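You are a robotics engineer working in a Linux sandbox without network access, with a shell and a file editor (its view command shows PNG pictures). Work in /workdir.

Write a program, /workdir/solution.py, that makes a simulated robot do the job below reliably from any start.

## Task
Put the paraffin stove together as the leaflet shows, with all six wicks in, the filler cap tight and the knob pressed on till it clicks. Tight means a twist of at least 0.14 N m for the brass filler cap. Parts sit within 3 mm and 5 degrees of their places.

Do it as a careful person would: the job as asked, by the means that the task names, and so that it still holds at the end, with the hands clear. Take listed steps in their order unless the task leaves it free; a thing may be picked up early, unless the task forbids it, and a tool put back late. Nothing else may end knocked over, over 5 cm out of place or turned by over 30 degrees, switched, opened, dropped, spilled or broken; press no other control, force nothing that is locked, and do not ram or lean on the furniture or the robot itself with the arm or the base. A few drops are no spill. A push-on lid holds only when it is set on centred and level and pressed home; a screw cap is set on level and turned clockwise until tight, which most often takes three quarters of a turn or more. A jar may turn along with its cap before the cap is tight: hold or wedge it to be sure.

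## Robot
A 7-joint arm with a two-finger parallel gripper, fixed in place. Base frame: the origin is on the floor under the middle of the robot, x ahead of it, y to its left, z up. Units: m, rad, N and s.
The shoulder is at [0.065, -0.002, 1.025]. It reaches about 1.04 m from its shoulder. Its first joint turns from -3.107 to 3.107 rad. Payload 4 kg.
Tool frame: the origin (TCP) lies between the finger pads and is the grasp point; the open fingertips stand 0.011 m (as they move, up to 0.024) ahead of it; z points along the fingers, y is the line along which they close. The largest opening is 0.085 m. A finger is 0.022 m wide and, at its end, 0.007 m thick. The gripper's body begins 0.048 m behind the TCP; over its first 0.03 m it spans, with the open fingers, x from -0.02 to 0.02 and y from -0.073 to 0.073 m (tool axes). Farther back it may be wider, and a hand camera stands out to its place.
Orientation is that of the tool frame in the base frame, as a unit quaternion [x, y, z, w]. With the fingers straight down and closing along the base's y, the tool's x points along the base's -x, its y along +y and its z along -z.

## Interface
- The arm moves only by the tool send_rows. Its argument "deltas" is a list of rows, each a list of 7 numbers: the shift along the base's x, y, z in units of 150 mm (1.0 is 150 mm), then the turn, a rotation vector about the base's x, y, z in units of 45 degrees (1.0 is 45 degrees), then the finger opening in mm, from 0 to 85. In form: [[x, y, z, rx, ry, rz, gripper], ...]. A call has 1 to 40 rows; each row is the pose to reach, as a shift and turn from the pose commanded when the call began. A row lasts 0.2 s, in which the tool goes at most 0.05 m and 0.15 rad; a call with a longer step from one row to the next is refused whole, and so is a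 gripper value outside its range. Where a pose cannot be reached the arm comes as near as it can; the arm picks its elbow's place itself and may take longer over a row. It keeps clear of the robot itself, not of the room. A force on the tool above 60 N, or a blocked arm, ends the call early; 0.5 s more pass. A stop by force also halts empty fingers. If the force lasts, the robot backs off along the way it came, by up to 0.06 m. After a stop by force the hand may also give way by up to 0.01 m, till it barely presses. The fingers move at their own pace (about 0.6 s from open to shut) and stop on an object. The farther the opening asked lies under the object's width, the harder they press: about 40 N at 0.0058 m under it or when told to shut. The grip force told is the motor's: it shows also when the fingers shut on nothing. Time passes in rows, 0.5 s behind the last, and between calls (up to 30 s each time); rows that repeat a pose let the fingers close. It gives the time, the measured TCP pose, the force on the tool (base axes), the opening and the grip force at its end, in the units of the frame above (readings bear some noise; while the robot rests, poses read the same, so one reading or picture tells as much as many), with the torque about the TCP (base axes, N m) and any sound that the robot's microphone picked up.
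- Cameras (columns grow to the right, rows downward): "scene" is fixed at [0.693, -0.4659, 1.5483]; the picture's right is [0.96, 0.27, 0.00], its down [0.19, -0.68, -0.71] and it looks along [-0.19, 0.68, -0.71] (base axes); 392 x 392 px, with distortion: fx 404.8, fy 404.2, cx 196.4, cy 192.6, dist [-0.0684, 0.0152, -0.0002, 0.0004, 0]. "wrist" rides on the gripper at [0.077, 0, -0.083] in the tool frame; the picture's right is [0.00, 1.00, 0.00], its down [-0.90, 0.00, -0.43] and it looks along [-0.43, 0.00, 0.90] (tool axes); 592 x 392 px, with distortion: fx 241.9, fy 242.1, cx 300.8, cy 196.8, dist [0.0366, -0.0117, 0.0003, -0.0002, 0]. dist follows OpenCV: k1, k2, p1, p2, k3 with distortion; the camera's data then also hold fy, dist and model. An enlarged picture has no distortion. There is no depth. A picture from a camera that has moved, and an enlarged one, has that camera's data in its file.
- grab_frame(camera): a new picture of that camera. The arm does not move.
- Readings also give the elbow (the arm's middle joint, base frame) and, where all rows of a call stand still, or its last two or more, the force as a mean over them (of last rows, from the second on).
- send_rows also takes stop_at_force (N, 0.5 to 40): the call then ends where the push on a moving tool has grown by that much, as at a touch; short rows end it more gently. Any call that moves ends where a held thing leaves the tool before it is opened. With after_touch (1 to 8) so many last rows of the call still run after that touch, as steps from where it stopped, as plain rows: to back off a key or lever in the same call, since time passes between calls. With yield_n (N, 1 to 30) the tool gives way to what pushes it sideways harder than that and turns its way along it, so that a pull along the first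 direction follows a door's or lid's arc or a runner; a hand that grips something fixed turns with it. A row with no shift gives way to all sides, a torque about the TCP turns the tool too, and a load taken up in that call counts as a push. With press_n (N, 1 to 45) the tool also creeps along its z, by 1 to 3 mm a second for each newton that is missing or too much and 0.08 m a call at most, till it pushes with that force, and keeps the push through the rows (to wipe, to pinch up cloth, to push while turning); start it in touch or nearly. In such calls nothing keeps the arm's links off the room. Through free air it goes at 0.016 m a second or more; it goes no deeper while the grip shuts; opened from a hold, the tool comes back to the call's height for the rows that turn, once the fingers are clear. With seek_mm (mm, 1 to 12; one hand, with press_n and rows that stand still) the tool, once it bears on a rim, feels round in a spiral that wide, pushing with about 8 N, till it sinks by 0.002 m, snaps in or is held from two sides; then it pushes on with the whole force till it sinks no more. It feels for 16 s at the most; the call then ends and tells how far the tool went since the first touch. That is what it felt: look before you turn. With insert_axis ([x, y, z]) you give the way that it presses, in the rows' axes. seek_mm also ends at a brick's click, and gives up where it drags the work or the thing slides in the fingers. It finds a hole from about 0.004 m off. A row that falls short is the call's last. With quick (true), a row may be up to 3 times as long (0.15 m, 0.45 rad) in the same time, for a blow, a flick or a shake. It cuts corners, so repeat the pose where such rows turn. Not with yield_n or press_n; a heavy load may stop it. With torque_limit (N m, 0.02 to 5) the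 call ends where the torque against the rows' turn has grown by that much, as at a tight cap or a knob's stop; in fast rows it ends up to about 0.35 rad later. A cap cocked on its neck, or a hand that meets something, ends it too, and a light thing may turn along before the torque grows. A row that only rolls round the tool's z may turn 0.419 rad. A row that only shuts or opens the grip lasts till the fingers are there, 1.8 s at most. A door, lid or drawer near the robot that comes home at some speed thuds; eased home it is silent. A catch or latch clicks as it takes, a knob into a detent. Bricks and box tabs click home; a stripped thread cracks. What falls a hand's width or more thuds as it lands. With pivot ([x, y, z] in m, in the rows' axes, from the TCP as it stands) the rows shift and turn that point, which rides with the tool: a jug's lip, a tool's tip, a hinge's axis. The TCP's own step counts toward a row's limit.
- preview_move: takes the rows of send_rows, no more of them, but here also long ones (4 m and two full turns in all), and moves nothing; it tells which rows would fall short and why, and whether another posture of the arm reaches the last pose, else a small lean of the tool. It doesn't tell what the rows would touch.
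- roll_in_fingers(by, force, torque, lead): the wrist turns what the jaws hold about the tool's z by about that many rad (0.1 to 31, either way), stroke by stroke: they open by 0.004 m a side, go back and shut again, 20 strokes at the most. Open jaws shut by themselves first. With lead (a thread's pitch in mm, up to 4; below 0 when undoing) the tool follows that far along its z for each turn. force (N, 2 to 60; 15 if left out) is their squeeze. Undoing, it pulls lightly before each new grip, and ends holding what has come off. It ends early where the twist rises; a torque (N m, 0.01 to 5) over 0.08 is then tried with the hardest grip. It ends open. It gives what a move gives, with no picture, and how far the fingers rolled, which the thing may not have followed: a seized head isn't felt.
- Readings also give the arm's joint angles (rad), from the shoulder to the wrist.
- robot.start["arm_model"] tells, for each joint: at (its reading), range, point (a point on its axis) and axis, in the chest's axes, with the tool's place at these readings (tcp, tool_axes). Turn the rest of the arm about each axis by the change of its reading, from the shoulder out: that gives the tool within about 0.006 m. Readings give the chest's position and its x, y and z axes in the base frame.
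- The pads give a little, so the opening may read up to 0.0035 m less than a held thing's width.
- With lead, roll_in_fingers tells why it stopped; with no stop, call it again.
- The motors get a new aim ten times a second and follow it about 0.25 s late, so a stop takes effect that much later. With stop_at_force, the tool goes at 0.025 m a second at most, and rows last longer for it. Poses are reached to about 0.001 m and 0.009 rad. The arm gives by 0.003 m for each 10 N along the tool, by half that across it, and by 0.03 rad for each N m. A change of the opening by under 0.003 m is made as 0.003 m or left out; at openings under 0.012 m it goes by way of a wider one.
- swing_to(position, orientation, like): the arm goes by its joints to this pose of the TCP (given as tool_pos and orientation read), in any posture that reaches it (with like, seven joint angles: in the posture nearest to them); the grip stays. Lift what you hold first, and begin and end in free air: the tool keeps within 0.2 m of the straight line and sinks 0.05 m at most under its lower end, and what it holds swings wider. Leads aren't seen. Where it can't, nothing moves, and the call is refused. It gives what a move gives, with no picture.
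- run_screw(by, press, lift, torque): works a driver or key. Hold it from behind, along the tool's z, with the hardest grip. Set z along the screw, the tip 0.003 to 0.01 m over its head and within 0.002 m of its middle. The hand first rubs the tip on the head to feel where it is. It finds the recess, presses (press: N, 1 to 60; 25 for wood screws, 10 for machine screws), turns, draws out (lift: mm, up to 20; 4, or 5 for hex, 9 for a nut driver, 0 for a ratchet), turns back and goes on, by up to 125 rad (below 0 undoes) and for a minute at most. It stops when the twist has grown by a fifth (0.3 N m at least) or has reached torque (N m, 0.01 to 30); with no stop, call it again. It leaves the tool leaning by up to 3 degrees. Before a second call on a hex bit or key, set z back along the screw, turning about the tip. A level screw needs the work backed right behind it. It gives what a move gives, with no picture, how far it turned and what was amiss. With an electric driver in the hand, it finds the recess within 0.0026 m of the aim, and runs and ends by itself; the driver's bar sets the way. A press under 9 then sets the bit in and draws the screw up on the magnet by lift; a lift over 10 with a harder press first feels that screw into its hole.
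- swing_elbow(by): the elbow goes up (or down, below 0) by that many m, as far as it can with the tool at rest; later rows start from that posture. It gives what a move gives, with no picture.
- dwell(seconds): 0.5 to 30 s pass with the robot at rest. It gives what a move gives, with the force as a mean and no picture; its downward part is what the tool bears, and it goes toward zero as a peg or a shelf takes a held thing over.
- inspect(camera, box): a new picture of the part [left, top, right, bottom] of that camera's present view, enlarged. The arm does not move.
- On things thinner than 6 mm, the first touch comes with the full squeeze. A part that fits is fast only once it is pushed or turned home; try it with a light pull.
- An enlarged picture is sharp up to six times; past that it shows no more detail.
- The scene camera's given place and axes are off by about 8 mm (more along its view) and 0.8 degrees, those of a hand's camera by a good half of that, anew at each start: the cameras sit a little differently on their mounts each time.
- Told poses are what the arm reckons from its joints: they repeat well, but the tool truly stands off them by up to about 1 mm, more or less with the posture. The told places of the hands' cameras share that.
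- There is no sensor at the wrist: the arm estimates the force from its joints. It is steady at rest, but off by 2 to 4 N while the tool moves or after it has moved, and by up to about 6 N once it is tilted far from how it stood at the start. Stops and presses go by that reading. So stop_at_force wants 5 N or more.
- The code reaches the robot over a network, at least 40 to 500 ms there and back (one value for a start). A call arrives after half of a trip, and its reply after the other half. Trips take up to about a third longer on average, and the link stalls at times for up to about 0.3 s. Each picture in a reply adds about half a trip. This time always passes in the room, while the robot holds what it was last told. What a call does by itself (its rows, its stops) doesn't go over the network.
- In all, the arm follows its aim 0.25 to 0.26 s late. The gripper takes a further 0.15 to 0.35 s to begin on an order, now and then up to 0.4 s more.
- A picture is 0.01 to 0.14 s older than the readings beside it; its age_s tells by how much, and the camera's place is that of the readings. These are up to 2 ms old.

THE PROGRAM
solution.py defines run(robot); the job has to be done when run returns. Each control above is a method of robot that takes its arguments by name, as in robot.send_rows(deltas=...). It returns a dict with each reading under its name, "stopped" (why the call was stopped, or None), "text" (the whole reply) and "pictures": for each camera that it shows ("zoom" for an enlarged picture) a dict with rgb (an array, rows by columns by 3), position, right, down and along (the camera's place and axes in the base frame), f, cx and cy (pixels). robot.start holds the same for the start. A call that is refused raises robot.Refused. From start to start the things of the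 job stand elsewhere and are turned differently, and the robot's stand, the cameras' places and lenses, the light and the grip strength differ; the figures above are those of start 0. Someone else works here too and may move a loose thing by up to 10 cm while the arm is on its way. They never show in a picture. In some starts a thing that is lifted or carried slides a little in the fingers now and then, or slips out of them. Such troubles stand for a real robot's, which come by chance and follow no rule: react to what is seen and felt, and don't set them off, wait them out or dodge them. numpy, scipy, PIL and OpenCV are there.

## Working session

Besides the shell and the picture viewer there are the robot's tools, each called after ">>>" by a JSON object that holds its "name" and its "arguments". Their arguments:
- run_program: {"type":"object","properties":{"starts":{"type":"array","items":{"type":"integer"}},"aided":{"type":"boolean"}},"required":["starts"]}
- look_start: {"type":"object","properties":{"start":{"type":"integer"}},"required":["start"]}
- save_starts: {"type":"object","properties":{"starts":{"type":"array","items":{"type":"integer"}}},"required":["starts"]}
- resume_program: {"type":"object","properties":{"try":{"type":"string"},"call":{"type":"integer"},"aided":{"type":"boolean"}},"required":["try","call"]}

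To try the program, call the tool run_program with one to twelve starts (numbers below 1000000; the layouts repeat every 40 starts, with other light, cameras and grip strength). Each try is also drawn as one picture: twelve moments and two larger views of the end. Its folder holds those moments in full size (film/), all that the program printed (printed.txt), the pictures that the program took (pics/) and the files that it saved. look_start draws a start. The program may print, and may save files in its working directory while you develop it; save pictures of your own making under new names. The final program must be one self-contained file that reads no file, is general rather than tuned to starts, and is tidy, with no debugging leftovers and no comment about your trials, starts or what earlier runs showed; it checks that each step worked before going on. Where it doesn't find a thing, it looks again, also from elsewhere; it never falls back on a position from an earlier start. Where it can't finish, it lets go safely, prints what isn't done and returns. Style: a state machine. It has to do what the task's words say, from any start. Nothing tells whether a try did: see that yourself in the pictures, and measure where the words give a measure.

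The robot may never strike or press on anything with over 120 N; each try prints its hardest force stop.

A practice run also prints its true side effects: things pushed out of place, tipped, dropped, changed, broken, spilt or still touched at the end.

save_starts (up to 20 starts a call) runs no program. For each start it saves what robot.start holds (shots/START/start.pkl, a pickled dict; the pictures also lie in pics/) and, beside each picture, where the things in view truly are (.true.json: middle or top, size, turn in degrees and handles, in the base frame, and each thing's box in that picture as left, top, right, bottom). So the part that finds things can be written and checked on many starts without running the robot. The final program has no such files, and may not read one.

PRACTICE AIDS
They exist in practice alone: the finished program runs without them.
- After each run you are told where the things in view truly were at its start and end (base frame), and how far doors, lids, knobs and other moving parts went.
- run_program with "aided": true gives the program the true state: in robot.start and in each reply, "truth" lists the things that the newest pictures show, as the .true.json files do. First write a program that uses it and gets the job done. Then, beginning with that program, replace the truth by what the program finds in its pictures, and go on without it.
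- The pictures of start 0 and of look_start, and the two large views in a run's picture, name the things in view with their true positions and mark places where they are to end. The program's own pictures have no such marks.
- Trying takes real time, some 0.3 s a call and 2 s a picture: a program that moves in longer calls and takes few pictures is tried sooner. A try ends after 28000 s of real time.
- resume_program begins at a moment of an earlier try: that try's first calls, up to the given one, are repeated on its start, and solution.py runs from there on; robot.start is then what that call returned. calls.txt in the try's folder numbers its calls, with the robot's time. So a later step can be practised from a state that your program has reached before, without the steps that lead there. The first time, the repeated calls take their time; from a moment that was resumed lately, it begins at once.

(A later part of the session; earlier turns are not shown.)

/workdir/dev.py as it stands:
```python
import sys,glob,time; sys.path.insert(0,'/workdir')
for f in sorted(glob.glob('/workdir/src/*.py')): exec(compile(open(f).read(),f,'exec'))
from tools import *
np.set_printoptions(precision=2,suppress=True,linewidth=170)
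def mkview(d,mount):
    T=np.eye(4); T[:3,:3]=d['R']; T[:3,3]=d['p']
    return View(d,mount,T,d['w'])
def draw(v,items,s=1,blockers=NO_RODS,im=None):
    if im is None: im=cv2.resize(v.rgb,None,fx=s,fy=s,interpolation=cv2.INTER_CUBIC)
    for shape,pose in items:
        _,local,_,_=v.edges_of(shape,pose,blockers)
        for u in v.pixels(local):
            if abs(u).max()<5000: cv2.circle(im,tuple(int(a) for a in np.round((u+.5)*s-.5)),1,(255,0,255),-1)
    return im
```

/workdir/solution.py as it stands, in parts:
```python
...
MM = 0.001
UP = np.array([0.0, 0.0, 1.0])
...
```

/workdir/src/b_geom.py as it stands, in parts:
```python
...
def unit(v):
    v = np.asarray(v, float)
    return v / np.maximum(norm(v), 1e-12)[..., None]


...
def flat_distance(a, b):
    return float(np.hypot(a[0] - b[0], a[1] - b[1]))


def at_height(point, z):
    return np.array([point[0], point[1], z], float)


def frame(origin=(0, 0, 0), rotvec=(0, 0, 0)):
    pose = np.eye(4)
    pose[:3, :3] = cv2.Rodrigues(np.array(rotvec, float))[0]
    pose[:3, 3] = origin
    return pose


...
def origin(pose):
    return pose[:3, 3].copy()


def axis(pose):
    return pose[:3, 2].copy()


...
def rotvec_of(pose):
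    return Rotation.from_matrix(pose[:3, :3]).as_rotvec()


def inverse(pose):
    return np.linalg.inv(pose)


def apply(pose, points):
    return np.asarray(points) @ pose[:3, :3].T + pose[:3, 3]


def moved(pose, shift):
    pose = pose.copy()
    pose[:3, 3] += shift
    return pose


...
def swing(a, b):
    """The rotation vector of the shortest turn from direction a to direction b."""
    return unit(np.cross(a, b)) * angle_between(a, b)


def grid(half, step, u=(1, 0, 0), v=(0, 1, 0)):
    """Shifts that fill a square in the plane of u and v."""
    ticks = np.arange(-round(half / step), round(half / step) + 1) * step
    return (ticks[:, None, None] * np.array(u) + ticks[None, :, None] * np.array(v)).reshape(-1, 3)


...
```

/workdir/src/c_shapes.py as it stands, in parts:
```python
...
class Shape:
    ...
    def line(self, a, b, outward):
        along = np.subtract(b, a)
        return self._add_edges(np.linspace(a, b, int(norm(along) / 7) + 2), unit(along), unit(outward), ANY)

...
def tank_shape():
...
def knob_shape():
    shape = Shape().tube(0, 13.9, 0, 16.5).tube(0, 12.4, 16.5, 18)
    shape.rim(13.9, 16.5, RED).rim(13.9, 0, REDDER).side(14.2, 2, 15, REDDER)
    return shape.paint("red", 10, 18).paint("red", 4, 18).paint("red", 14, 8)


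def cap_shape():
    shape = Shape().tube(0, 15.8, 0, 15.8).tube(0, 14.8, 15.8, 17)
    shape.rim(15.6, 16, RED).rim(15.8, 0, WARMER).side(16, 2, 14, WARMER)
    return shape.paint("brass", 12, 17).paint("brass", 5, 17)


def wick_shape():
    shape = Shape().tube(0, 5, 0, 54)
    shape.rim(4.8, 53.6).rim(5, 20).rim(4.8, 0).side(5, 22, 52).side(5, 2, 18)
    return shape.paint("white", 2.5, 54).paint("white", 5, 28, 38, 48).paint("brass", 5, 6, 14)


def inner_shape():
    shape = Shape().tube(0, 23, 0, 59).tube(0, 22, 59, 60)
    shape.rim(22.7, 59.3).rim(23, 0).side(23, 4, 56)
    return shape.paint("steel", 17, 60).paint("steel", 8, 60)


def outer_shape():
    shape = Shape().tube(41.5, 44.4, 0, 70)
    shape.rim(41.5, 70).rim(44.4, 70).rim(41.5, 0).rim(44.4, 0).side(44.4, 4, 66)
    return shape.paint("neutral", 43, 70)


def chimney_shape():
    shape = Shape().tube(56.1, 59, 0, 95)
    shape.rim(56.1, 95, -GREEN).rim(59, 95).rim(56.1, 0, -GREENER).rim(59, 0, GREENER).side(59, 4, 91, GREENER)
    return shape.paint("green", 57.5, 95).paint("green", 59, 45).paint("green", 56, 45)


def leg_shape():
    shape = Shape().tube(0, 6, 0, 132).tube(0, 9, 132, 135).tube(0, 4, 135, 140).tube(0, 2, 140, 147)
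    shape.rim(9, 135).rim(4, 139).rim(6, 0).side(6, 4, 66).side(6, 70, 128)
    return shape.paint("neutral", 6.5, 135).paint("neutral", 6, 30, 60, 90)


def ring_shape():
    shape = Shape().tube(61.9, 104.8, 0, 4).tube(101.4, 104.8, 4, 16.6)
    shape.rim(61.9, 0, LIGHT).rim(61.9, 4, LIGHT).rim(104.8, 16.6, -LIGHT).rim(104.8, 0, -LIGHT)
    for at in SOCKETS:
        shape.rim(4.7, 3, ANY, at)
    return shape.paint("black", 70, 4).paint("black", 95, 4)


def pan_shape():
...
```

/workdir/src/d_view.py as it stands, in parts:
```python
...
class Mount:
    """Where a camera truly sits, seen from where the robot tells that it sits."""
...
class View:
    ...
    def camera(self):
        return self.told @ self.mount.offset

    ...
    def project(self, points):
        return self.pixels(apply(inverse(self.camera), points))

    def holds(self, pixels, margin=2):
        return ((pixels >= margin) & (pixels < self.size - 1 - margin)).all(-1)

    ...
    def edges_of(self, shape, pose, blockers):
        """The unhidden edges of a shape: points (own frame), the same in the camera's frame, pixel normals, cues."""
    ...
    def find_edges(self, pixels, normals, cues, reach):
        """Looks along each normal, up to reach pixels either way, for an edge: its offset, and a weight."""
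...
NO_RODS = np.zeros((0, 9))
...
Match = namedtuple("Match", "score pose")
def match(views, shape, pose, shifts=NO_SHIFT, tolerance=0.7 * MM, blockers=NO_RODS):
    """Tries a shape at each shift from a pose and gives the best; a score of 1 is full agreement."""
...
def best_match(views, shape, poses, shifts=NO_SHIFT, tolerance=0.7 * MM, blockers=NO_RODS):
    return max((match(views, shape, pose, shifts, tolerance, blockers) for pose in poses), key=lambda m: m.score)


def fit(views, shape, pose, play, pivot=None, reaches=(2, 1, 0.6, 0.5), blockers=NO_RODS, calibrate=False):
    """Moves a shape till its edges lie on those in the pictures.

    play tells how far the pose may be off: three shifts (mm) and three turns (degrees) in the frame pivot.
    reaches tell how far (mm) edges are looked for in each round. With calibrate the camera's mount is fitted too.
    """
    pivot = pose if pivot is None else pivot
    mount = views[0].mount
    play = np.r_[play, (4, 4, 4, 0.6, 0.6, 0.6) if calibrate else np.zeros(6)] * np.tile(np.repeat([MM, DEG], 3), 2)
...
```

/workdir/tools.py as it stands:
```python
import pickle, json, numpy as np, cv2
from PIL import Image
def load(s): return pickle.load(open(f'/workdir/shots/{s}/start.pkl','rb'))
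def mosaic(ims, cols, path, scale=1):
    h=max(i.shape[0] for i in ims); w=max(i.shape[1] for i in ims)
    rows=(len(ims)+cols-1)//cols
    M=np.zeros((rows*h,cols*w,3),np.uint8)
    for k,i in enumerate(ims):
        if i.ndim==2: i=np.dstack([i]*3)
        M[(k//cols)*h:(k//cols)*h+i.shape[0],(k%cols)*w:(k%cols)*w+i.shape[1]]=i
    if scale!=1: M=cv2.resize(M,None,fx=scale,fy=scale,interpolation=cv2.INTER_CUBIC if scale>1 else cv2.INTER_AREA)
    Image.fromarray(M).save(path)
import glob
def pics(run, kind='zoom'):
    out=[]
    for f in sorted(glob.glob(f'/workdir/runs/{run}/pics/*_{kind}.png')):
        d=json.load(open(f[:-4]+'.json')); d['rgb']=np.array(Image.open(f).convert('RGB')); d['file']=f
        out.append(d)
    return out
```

View /workdir/tmp/m.png

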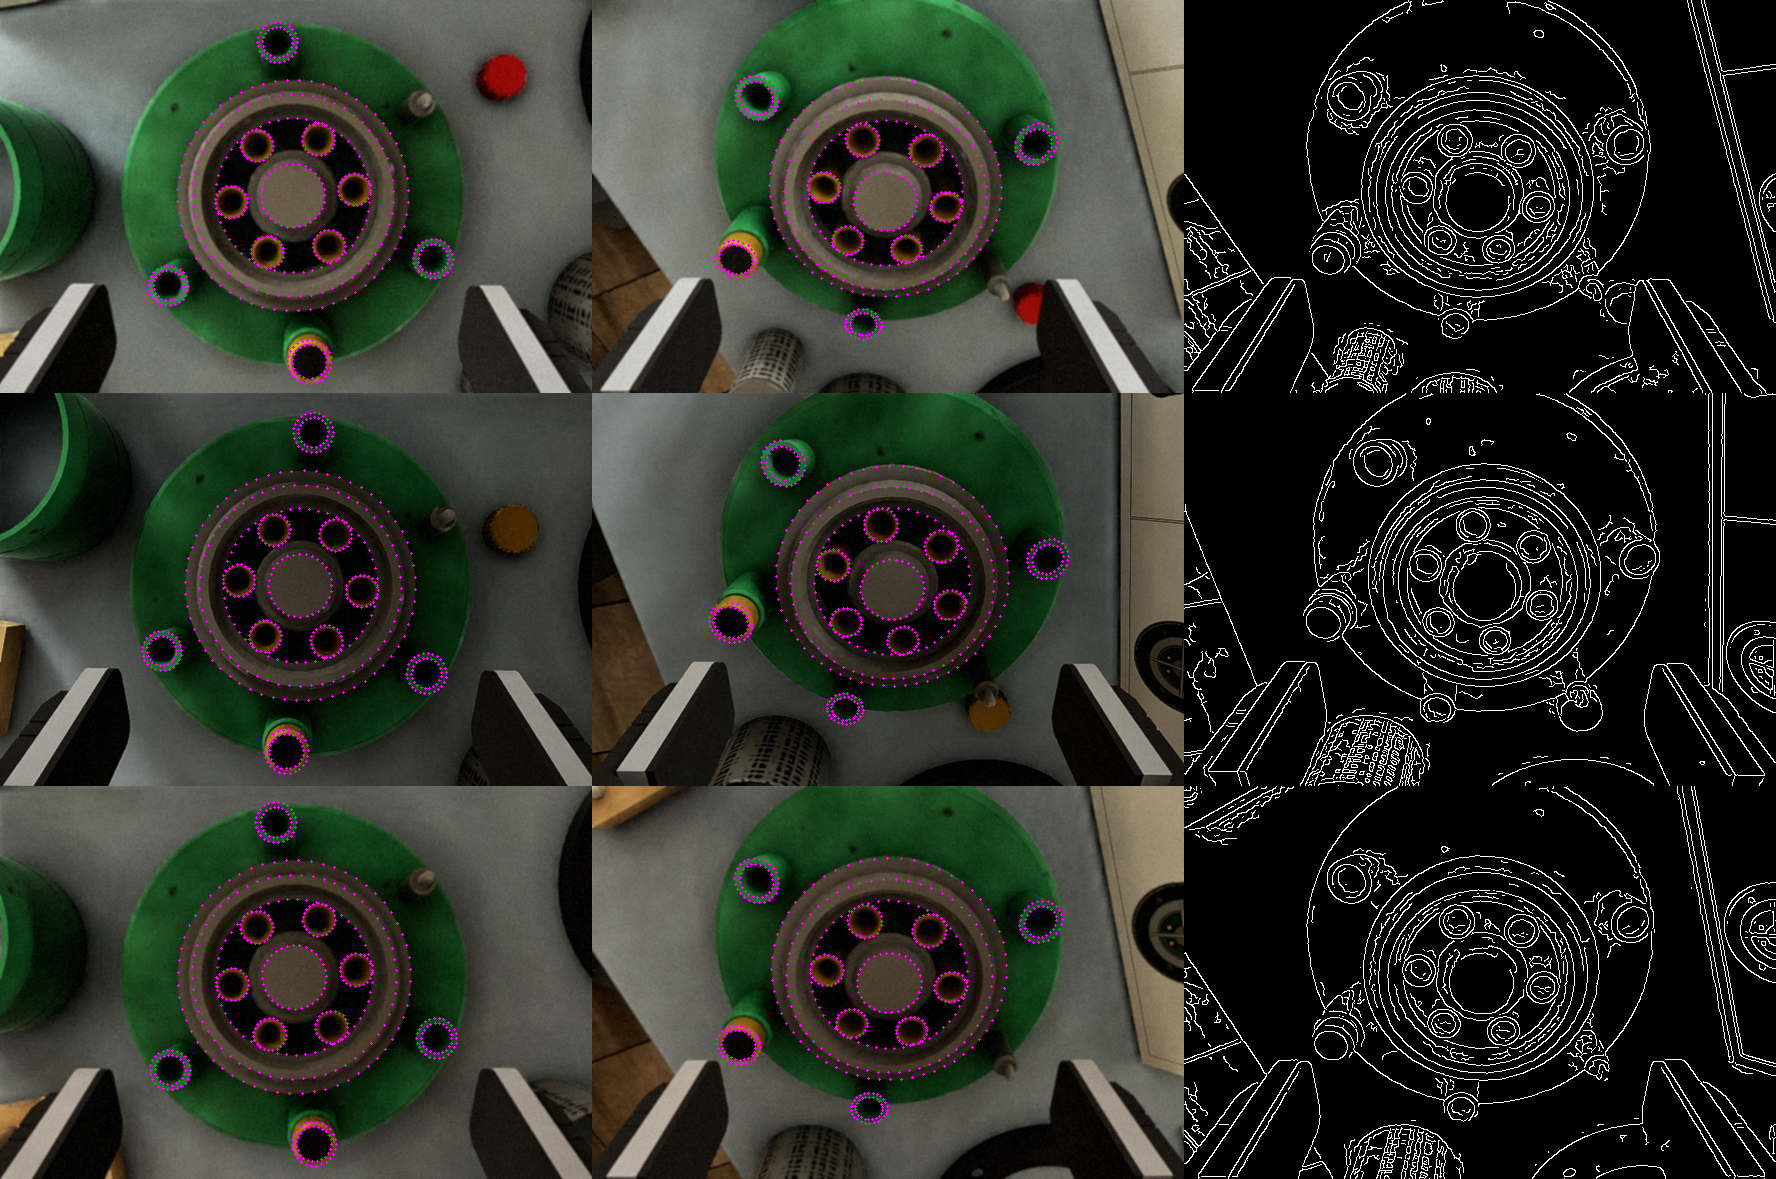

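```bash
cd /workdir && python - <<'E'
import re
s=open('src/d_view.py').read()
old=s[s.index('def fit('):]
new='''def sight(view, shape, pose, reach, blockers):
    """Pairs a shape's edge points with edges in a picture, each given as a plane through the camera."""
    points, local, normals, cues = view.edges_of(shape, pose, blockers)
    seen = view.holds(view.pixels(local))
    if not seen.any():
        return view, points[seen], local[seen], np.zeros(0)
    points, local, normals, cues = points[seen], local[seen], normals[seen], cues[seen]
    pixels, pixel_size = view.pixels(local), np.median(local[:, 2]) / view.focal
    offsets, weights = view.find_edges(pixels, normals, cues, max(reach / pixel_size, 1.5))
    rays = (pixels + offsets[:, None] * normals - view.centre) / view.focal
    planes = unit(np.c_[normals, -(normals * rays).sum(1)])
    return view, points, planes, weights / (0.4 * MM + pixel_size) ** 2


def fit(views, shape, pose, play, pivot=None, blockers=NO_RODS, reaches=(1.5, 1, 0.6, 0.5), apparent=None):
    """Moves a shape till its edges lie on those in the pictures.

    play tells how far the pose may be off: three shifts (mm) and three turns (degrees) in the frame pivot.
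    reaches tell how far (mm) edges are looked for in each round. Given the pose at which the shape appears in each
    single view, the camera's mount is fitted too.
    """
    pivot = pose if pivot is None else pivot
    mount = views[0].mount
    play = np.r_[play, (4, 4, 8, 0.6, 0.6, 0.6) if apparent else np.zeros(6)] * np.tile(np.repeat([MM, DEG], 3), 2)
    change = np.r_[np.zeros(6), origin(mount.offset), rotvec_of(mount.offset)]
    fitted = pose
    for number, reach in enumerate(np.multiply(reaches, MM)):
        apart = apparent and number == 0
        sights = [sight(view, shape, apparent[k] if apart else fitted, reach, blockers) for k, view in enumerate(views)]
        for softness in (30, 10, 3, 1, 1, 1) if apart else (1, 1, 1, 1):
            matrix, vector = np.eye(12), -change / np.maximum(play, 1e-9) * (play > 0)
            for view, points, planes, weights in sights:
                to_camera = inverse(view.camera)
                local = apply(to_camera @ fitted, points)
                errors = (local * planes).sum(1)
                pivot_planes = planes @ (to_camera @ pivot)[:3, :3]
                levers = apply(inverse(pivot) @ fitted, points) - change[:3]
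                slopes = play * np.c_[pivot_planes, np.cross(levers, pivot_planes), -planes, -np.cross(local, planes)]
                weighted = slopes.T * (weights / (1 + (3 * errors / reach / softness) ** 2))
                matrix, vector = matrix + weighted @ slopes, vector - weighted @ errors
            change += play * np.linalg.solve(matrix, vector)
            fitted = pivot @ frame(change[0:3], change[3:6]) @ inverse(pivot) @ pose
            if apparent:
                mount.offset = frame(change[6:9], change[9:12])
    return Match(match(views, shape, fitted, blockers=blockers).score, fitted)


def scan(views, shape, stances, cells, cell_size, step, count, blockers=NO_RODS):
    """Tries a shape in each of its stances all over these square cells and gives the best distinct matches."""
    shifts = grid(cell_size / 2, step)
    found = [match(views, shape, moved(stance, cell), shifts, step * 0.7, blockers)
             for cell, stance in product(cells, stances)]
    best = []
    for candidate in sorted(found, key=lambda m: -m.score):
        if len(best) < count and all(abs(candidate.pose - other.pose)[:3, 3].max() > 4 * step for other in best):
            best.append(candidate)
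    return best
'''
s=s.replace(old,new); open('src/d_view.py','w').write(s)
E
cat > t1.py <<'E'
from dev import *
TANK=tank_shape(); ims=[]
for s in range(10):
    S,T=pickle.load(open(f'runs/013_start{s}/shots.pkl','rb'))
    t=[x for x in T if 'tank' in x['name']][0]
    m=Mount(); V=[mkview(d,m) for d in S if d['tag']=='tank']
    t0=time.time()
    p0=frame([*t['centre'][:2],.74],UP*t['yaw']*DEG); pose=p0; A=[]
    for v in V:
        a=best_match([v],TANK,[moved(pose,UP*z*MM) for z in (-10,-5,0,5,10)],grid(20*MM,1.5*MM),1.5*MM)
        pose=fit([v],TANK,a.pose,(5,5,5,1,1,3)).pose; A.append(pose)
    e=fit(V,TANK,A[0]@frame(rotvec=swing(inverse(A[0])[:3,2]*[-1,-1,1],UP))*0+frame(origin(A[0]),UP*yaw(A[0])),(20,20,20,.2,.2,3),apparent=A)
    print(s,round(e.score,2),(origin(e.pose)-origin(p0))*1e3,axis(e.pose)[:2]*1e3,origin(m.offset)*1e3,rotvec_of(m.offset)*1e3,round(time.time()-t0,1),[list(np.round((origin(fit([v],TANK,e.pose,(3,3,.01,0,0,1)).pose)-origin(e.pose))[:2]*1e3,1).tolist()) for v in V])
    np.save(f'tmp/mount13_{s}.npy',[m.offset,e.pose])
E
python t1.py
cat > t2.py <<'E'
from dev import *
K={'knob':(knob_shape(),0,1),'cap':(cap_shape(),0,1),'wick':(wick_shape(),5,6),'inner':(inner_shape(),0,1),'outer':(outer_shape(),0,1),'chimney':(chimney_shape(),0,1),'leg':(leg_shape(),5,3),'ring':(ring_shape(),0,1),'pan':(pan_shape(),0,1)}
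for s in map(int,sys.argv[1:]):
    S,T=pickle.load(open(f'runs/013_start{s}/shots.pkl','rb'))
    m=Mount(); m.offset,tank=np.load(f'tmp/mount13_{s}.npy'); V=[mkview(d,m) for d in S if d['tag']=='mid']
    cells=[apply(tank,[x,y,0]) for x in np.arange(-.48,.52,.05) for y in np.arange(-.2,.2,.05)]
    cells=[c for c in grid(.7,.06)+origin(tank) if abs(apply(inverse(tank),c)[0])<.52 and -.24<apply(inverse(tank),c)[1]<.2]
    t0=time.time(); line=f'{s} '
    for n,(sh,z,cnt) in K.items():
        R=scan(V,sh,[frame(UP*z*MM)],cells,.06,2*MM,cnt+2)
        line+=f'{n}:'
        for r in R:
            d=min([flat_distance(origin(r.pose),t['centre']) for t in T if n in t['name'].split()[-1] or (n in('inner','outer','pan') and n in t['name'])]+[1])
            line+=' %.2f%s'%(r.score,'*' if d<.005 else '')
        line+=' | '
    print(line,round(time.time()-t0,1))
E
python t2.py 0 1 2 3 4 5 6 7 8 9
```

```text
0 0.74 [-0.48  0.35  0.13] [-0.79 -0.25] [ 1.94  0.64 -0.75] [ 1.12  1.49 -5.24] 0.6 [[-0.0, 0.1], [0.1, -0.1], [-0.0, -0.1], [0.0, 0.1]]
1 0.82 [ 0.75 -1.14  0.56] [-1.24  0.68] [-4.86  1.75 11.77] [-8.46 -3.94 -6.92] 0.5 [[-0.1, 0.1], [0.1, 0.0], [0.0, -0.0], [-0.0, -0.1]]
2 0.76 [ 1.52 -1.34  0.46] [-0.58  0.87] [ 0.87 -0.68 -4.62] [ 9.03 -1.65 -0.43] 0.6 [[0.0, -0.0], [-0.1, -0.0], [-0.0, 0.1], [0.1, 0.0]]
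3 0.79 [ 0.97  0.57 -0.04] [-1.89  0.51] [-0.61  2.62 -0.46] [ 2.76 -3.51 -2.65] 0.6 [[-0.1, 0.1], [0.1, 0.1], [0.1, -0.1], [-0.1, -0.1]]
4 0.75 [1.45 0.72 1.46] [-1.09 -1.25] [0.25 1.76 1.09] [-0.47  1.48  2.53] 0.6 [[-0.0, 0.0], [0.1, -0.1], [-0.0, -0.1], [-0.0, 0.1]]
5 0.81 [ 0.23 -0.11  1.44] [-1.48 -1.03] [ 2.05 -2.38 -1.98] [-1.13 10.84 -6.45] 0.5 [[-0.1, 0.1], [0.1, -0.1], [-0.0, -0.1], [0.0, 0.1]]
6 0.81 [-0.06 -0.59  0.48] [-1.42  0.88] [ 1.95 -0.33 -1.79] [ 8.3  -4.91  0.21] 0.6 [[0.0, -0.0], [-0.0, 0.0], [0.0, 0.0], [-0.0, -0.0]]
7 0.78 [-0.39  1.38  0.36] [-0.21  0.  ] [ -3.43   0.31 -10.22] [-5.85 -0.99 -1.87] 0.5 [[0.0, -0.0], [-0.1, 0.1], [0.1, 0.1], [-0.0, -0.2]]
8 0.81 [-1.21  0.21  0.12] [-0.32  0.26] [2.   1.95 0.94] [ 1.72  2.59 -3.71] 0.5 [[-0.0, 0.0], [-0.0, 0.0], [0.0, 0.0], [0.0, -0.1]]
9 0.8 [0.81 0.9  0.39] [-0.17 -0.85] [ 2.15  3.15 -3.2 ] [ 1.53 -0.72  0.16] 0.5 [[0.1, -0.1], [-0.1, 0.0], [0.0, 0.1], [0.0, -0.0]]
0 knob: 0.73 0.25 0.16 | cap: 0.76* 0.45 0.38 | wick: 0.39 0.37 0.37 0.36* 0.35 0.33 0.32 0.32* | inner: 0.54 0.50* 0.37 | outer: 0.57* 0.38 0.34 | chimney: 0.70* 0.22 0.17 | leg: 0.67 0.59 0.51* 0.50 0.49 | ring: 0.63* 0.15 0.13 | pan: 0.39* 0.24 0.23 |  4.7
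1 knob: 0.73 0.17 0.16 | cap: 0.70* 0.45 0.45 | wick: 0.39 0.38 0.37* 0.36 0.36 0.36* 0.36 0.30 | inner: 0.69* 0.41 0.41 | outer: 0.66* 0.46 0.39 | chimney: 0.76* 0.19 0.14 | leg: 0.70 0.60* 0.53 0.52 0.49 | ring: 0.65* 0.22 0.15 | pan: 0.60* 0.33 0.30 |  4.3
2 knob: 0.75 0.21 0.19 | cap: 0.77* 0.41 0.38 | wick: 0.45 0.40 0.37 0.36 0.35 0.34 0.32* 0.31 | inner: 0.65 0.59* 0.44 | outer: 0.59* 0.41 0.37 | chimney: 0.64* 0.18 0.14 | leg: 0.60 0.54 0.52 0.52 0.52 | ring: 0.63* 0.15 0.14 | pan: 0.41* 0.29 0.28 |  4.4
3 knob: 0.76 0.23 0.20 | cap: 0.80* 0.40 0.40 | wick: 0.37 0.32* 0.31* 0.30 0.30* 0.29 0.28* 0.26* | inner: 0.70 0.60* 0.44 | outer: 0.53* 0.43 0.37 | chimney: 0.70* 0.17 0.15 | leg: 0.58 0.54 0.53* 0.51 0.51* | ring: 0.63* 0.21 0.20 | pan: 0.50* 0.32 0.26 |  4.4
4 knob: 0.71 0.20 0.19 | cap: 0.81* 0.48 0.43 | wick: 0.39 0.39 0.37 0.34 0.34* 0.33 0.32 0.32* | inner: 0.66 0.59* 0.41 | outer: 0.51* 0.33 0.32 | chimney: 0.66* 0.18 0.18 | leg: 0.63 0.58 0.53* 0.53 0.52* | ring: 0.60* 0.15 0.12 | pan: 0.68* 0.31 0.29 |  4.4
5 knob: 0.80 0.28 0.26 | cap: 0.80* 0.46 0.44 | wick: 0.46* 0.42 0.41 0.40 0.37 0.37 0.37 0.36 | inner: 0.70 0.43 0.37 | outer: 0.50* 0.42 0.37 | chimney: 0.66* 0.19 0.14 | leg: 0.58 0.53 0.51 0.49 0.47 | ring: 0.60* 0.19 0.19 | pan: 0.46* 0.30 0.25 |  4.8
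6 knob: 0.81 0.22 0.19 | cap: 0.78* 0.47 0.43 | wick: 0.45* 0.42 0.42 0.37 0.36 0.36 0.32 0.31 | inner: 0.72 0.47 0.43 | outer: 0.61* 0.49 0.38 | chimney: 0.72* 0.19 0.14 | leg: 0.63 0.55 0.54 0.52 0.52 | ring: 0.65* 0.17 0.13 | pan: 0.43* 0.27 0.25 |  4.6
7 knob: 0.77 0.22 0.21 | cap: 0.69* 0.44 0.42 | wick: 0.48 0.39 0.37 0.34 0.34 0.34 0.32 0.31 | inner: 0.69 0.69* 0.39 | outer: 0.54* 0.39 0.37 | chimney: 0.66* 0.19 0.16 | leg: 0.67 0.66 0.55 0.51 0.49 | ring: 0.64* 0.18 0.15 | pan: 0.45* 0.24 0.22 |  4.5
8 knob: 0.78 0.24 0.22 | cap: 0.79* 0.47 0.43 | wick: 0.48 0.46* 0.38 0.37 0.35 0.31* 0.30 0.29* | inner: 0.57* 0.39 0.37 | outer: 0.59* 0.40 0.39 | chimney: 0.74* 0.18 0.17 | leg: 0.63* 0.60 0.59 0.55 0.54 | ring: 0.64* 0.21 0.16 | pan: 0.42* 0.32 0.27 |  4.5
9 knob: 0.77* 0.19 0.14 | cap: 0.82* 0.40 0.31 | wick: 0.38 0.35 0.35* 0.33 0.33 0.32 0.28* 0.28* | inner: 0.71 0.66* 0.50 | outer: 0.56* 0.42 0.38 | chimney: 0.66* 0.21 0.16 | leg: 0.58 0.57 0.56 0.55 0.54* | ring: 0.57* 0.15 0.14 | pan: 0.38 0.33 0.30 |  4.4
```

```bash
cd /workdir && cat > t3.py <<'E'
from dev import *
def ortho(v,T,z,hx,hy,res):
    xs=np.arange(-hx,hx,res); ys=np.arange(hy,-hy,-res); X,Y=np.meshgrid(xs,ys)
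    uv=v.project(apply(T,np.dstack([X,Y,X*0+z]))).astype(np.float32)
    return cv2.remap(v.rgb,uv[...,0],uv[...,1],cv2.INTER_CUBIC)
if __name__=='__main__':
  ims=[]
  for s in range(9):
    S,T=pickle.load(open(f'runs/013_start{s}/shots.pkl','rb'))
    m=Mount(); m.offset,tank=np.load(f'tmp/mount13_{s}.npy'); V=[mkview(d,m) for d in S if d['tag']=='mid']
    t=[x for x in T if 'tank' in x['name']][0]; off=origin(tank)-[*t['centre'][:2],.74]
    L=[np.array(x['centre']) for x in T if 'leg' in x['name']]; L=np.unique(L,axis=0); y=[x['yaw'] for x in T if 'leg' in x['name']][0]*DEG
    F=frame(at_height(L.mean(0),.74)+off,UP*y)@frame([-.042,-.0215,0])
    W=[apply(inverse(F),np.array(x['centre'])+off)[:2]*1e3 for x in T if 'cotton' in x['name']]
    if s<3: print(np.round(W).tolist())
    im=ortho(V[0],F,.022,.125,.06,.0004)
    for x in range(-120,121,10): cv2.line(im,(int((x+125)/.4),0),(int((x+125)/.4),8 if x%50 else 18),(255,0,0))
    for x in range(-50,51,10): cv2.line(im,(0,int((60-x)/.4)),(8 if x%50 else 18,int((60-x)/.4)),(255,0,0))
    cv2.rectangle(im,(int(25/.4),int((60-37.5)/.4)),(int(225/.4),int((60+37.5)/.4)),(0,0,255))
    ims.append(im)
  mosaic(ims,3,'tmp/m.png')
E
python t3.py
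```

```text
[[-84.0, -22.0], [-43.0, -22.0], [-0.0, -23.0], [41.0, -23.0], [83.0, -23.0], [-84.0, 21.0]]
[[-84.0, -23.0], [-41.0, -23.0], [0.0, -22.0], [42.0, -23.0], [84.0, -22.0], [-84.0, 21.0]]
[[-84.0, -23.0], [-41.0, -23.0], [0.0, -23.0], [42.0, -23.0], [84.0, -23.0], [-84.0, 21.0]]
```

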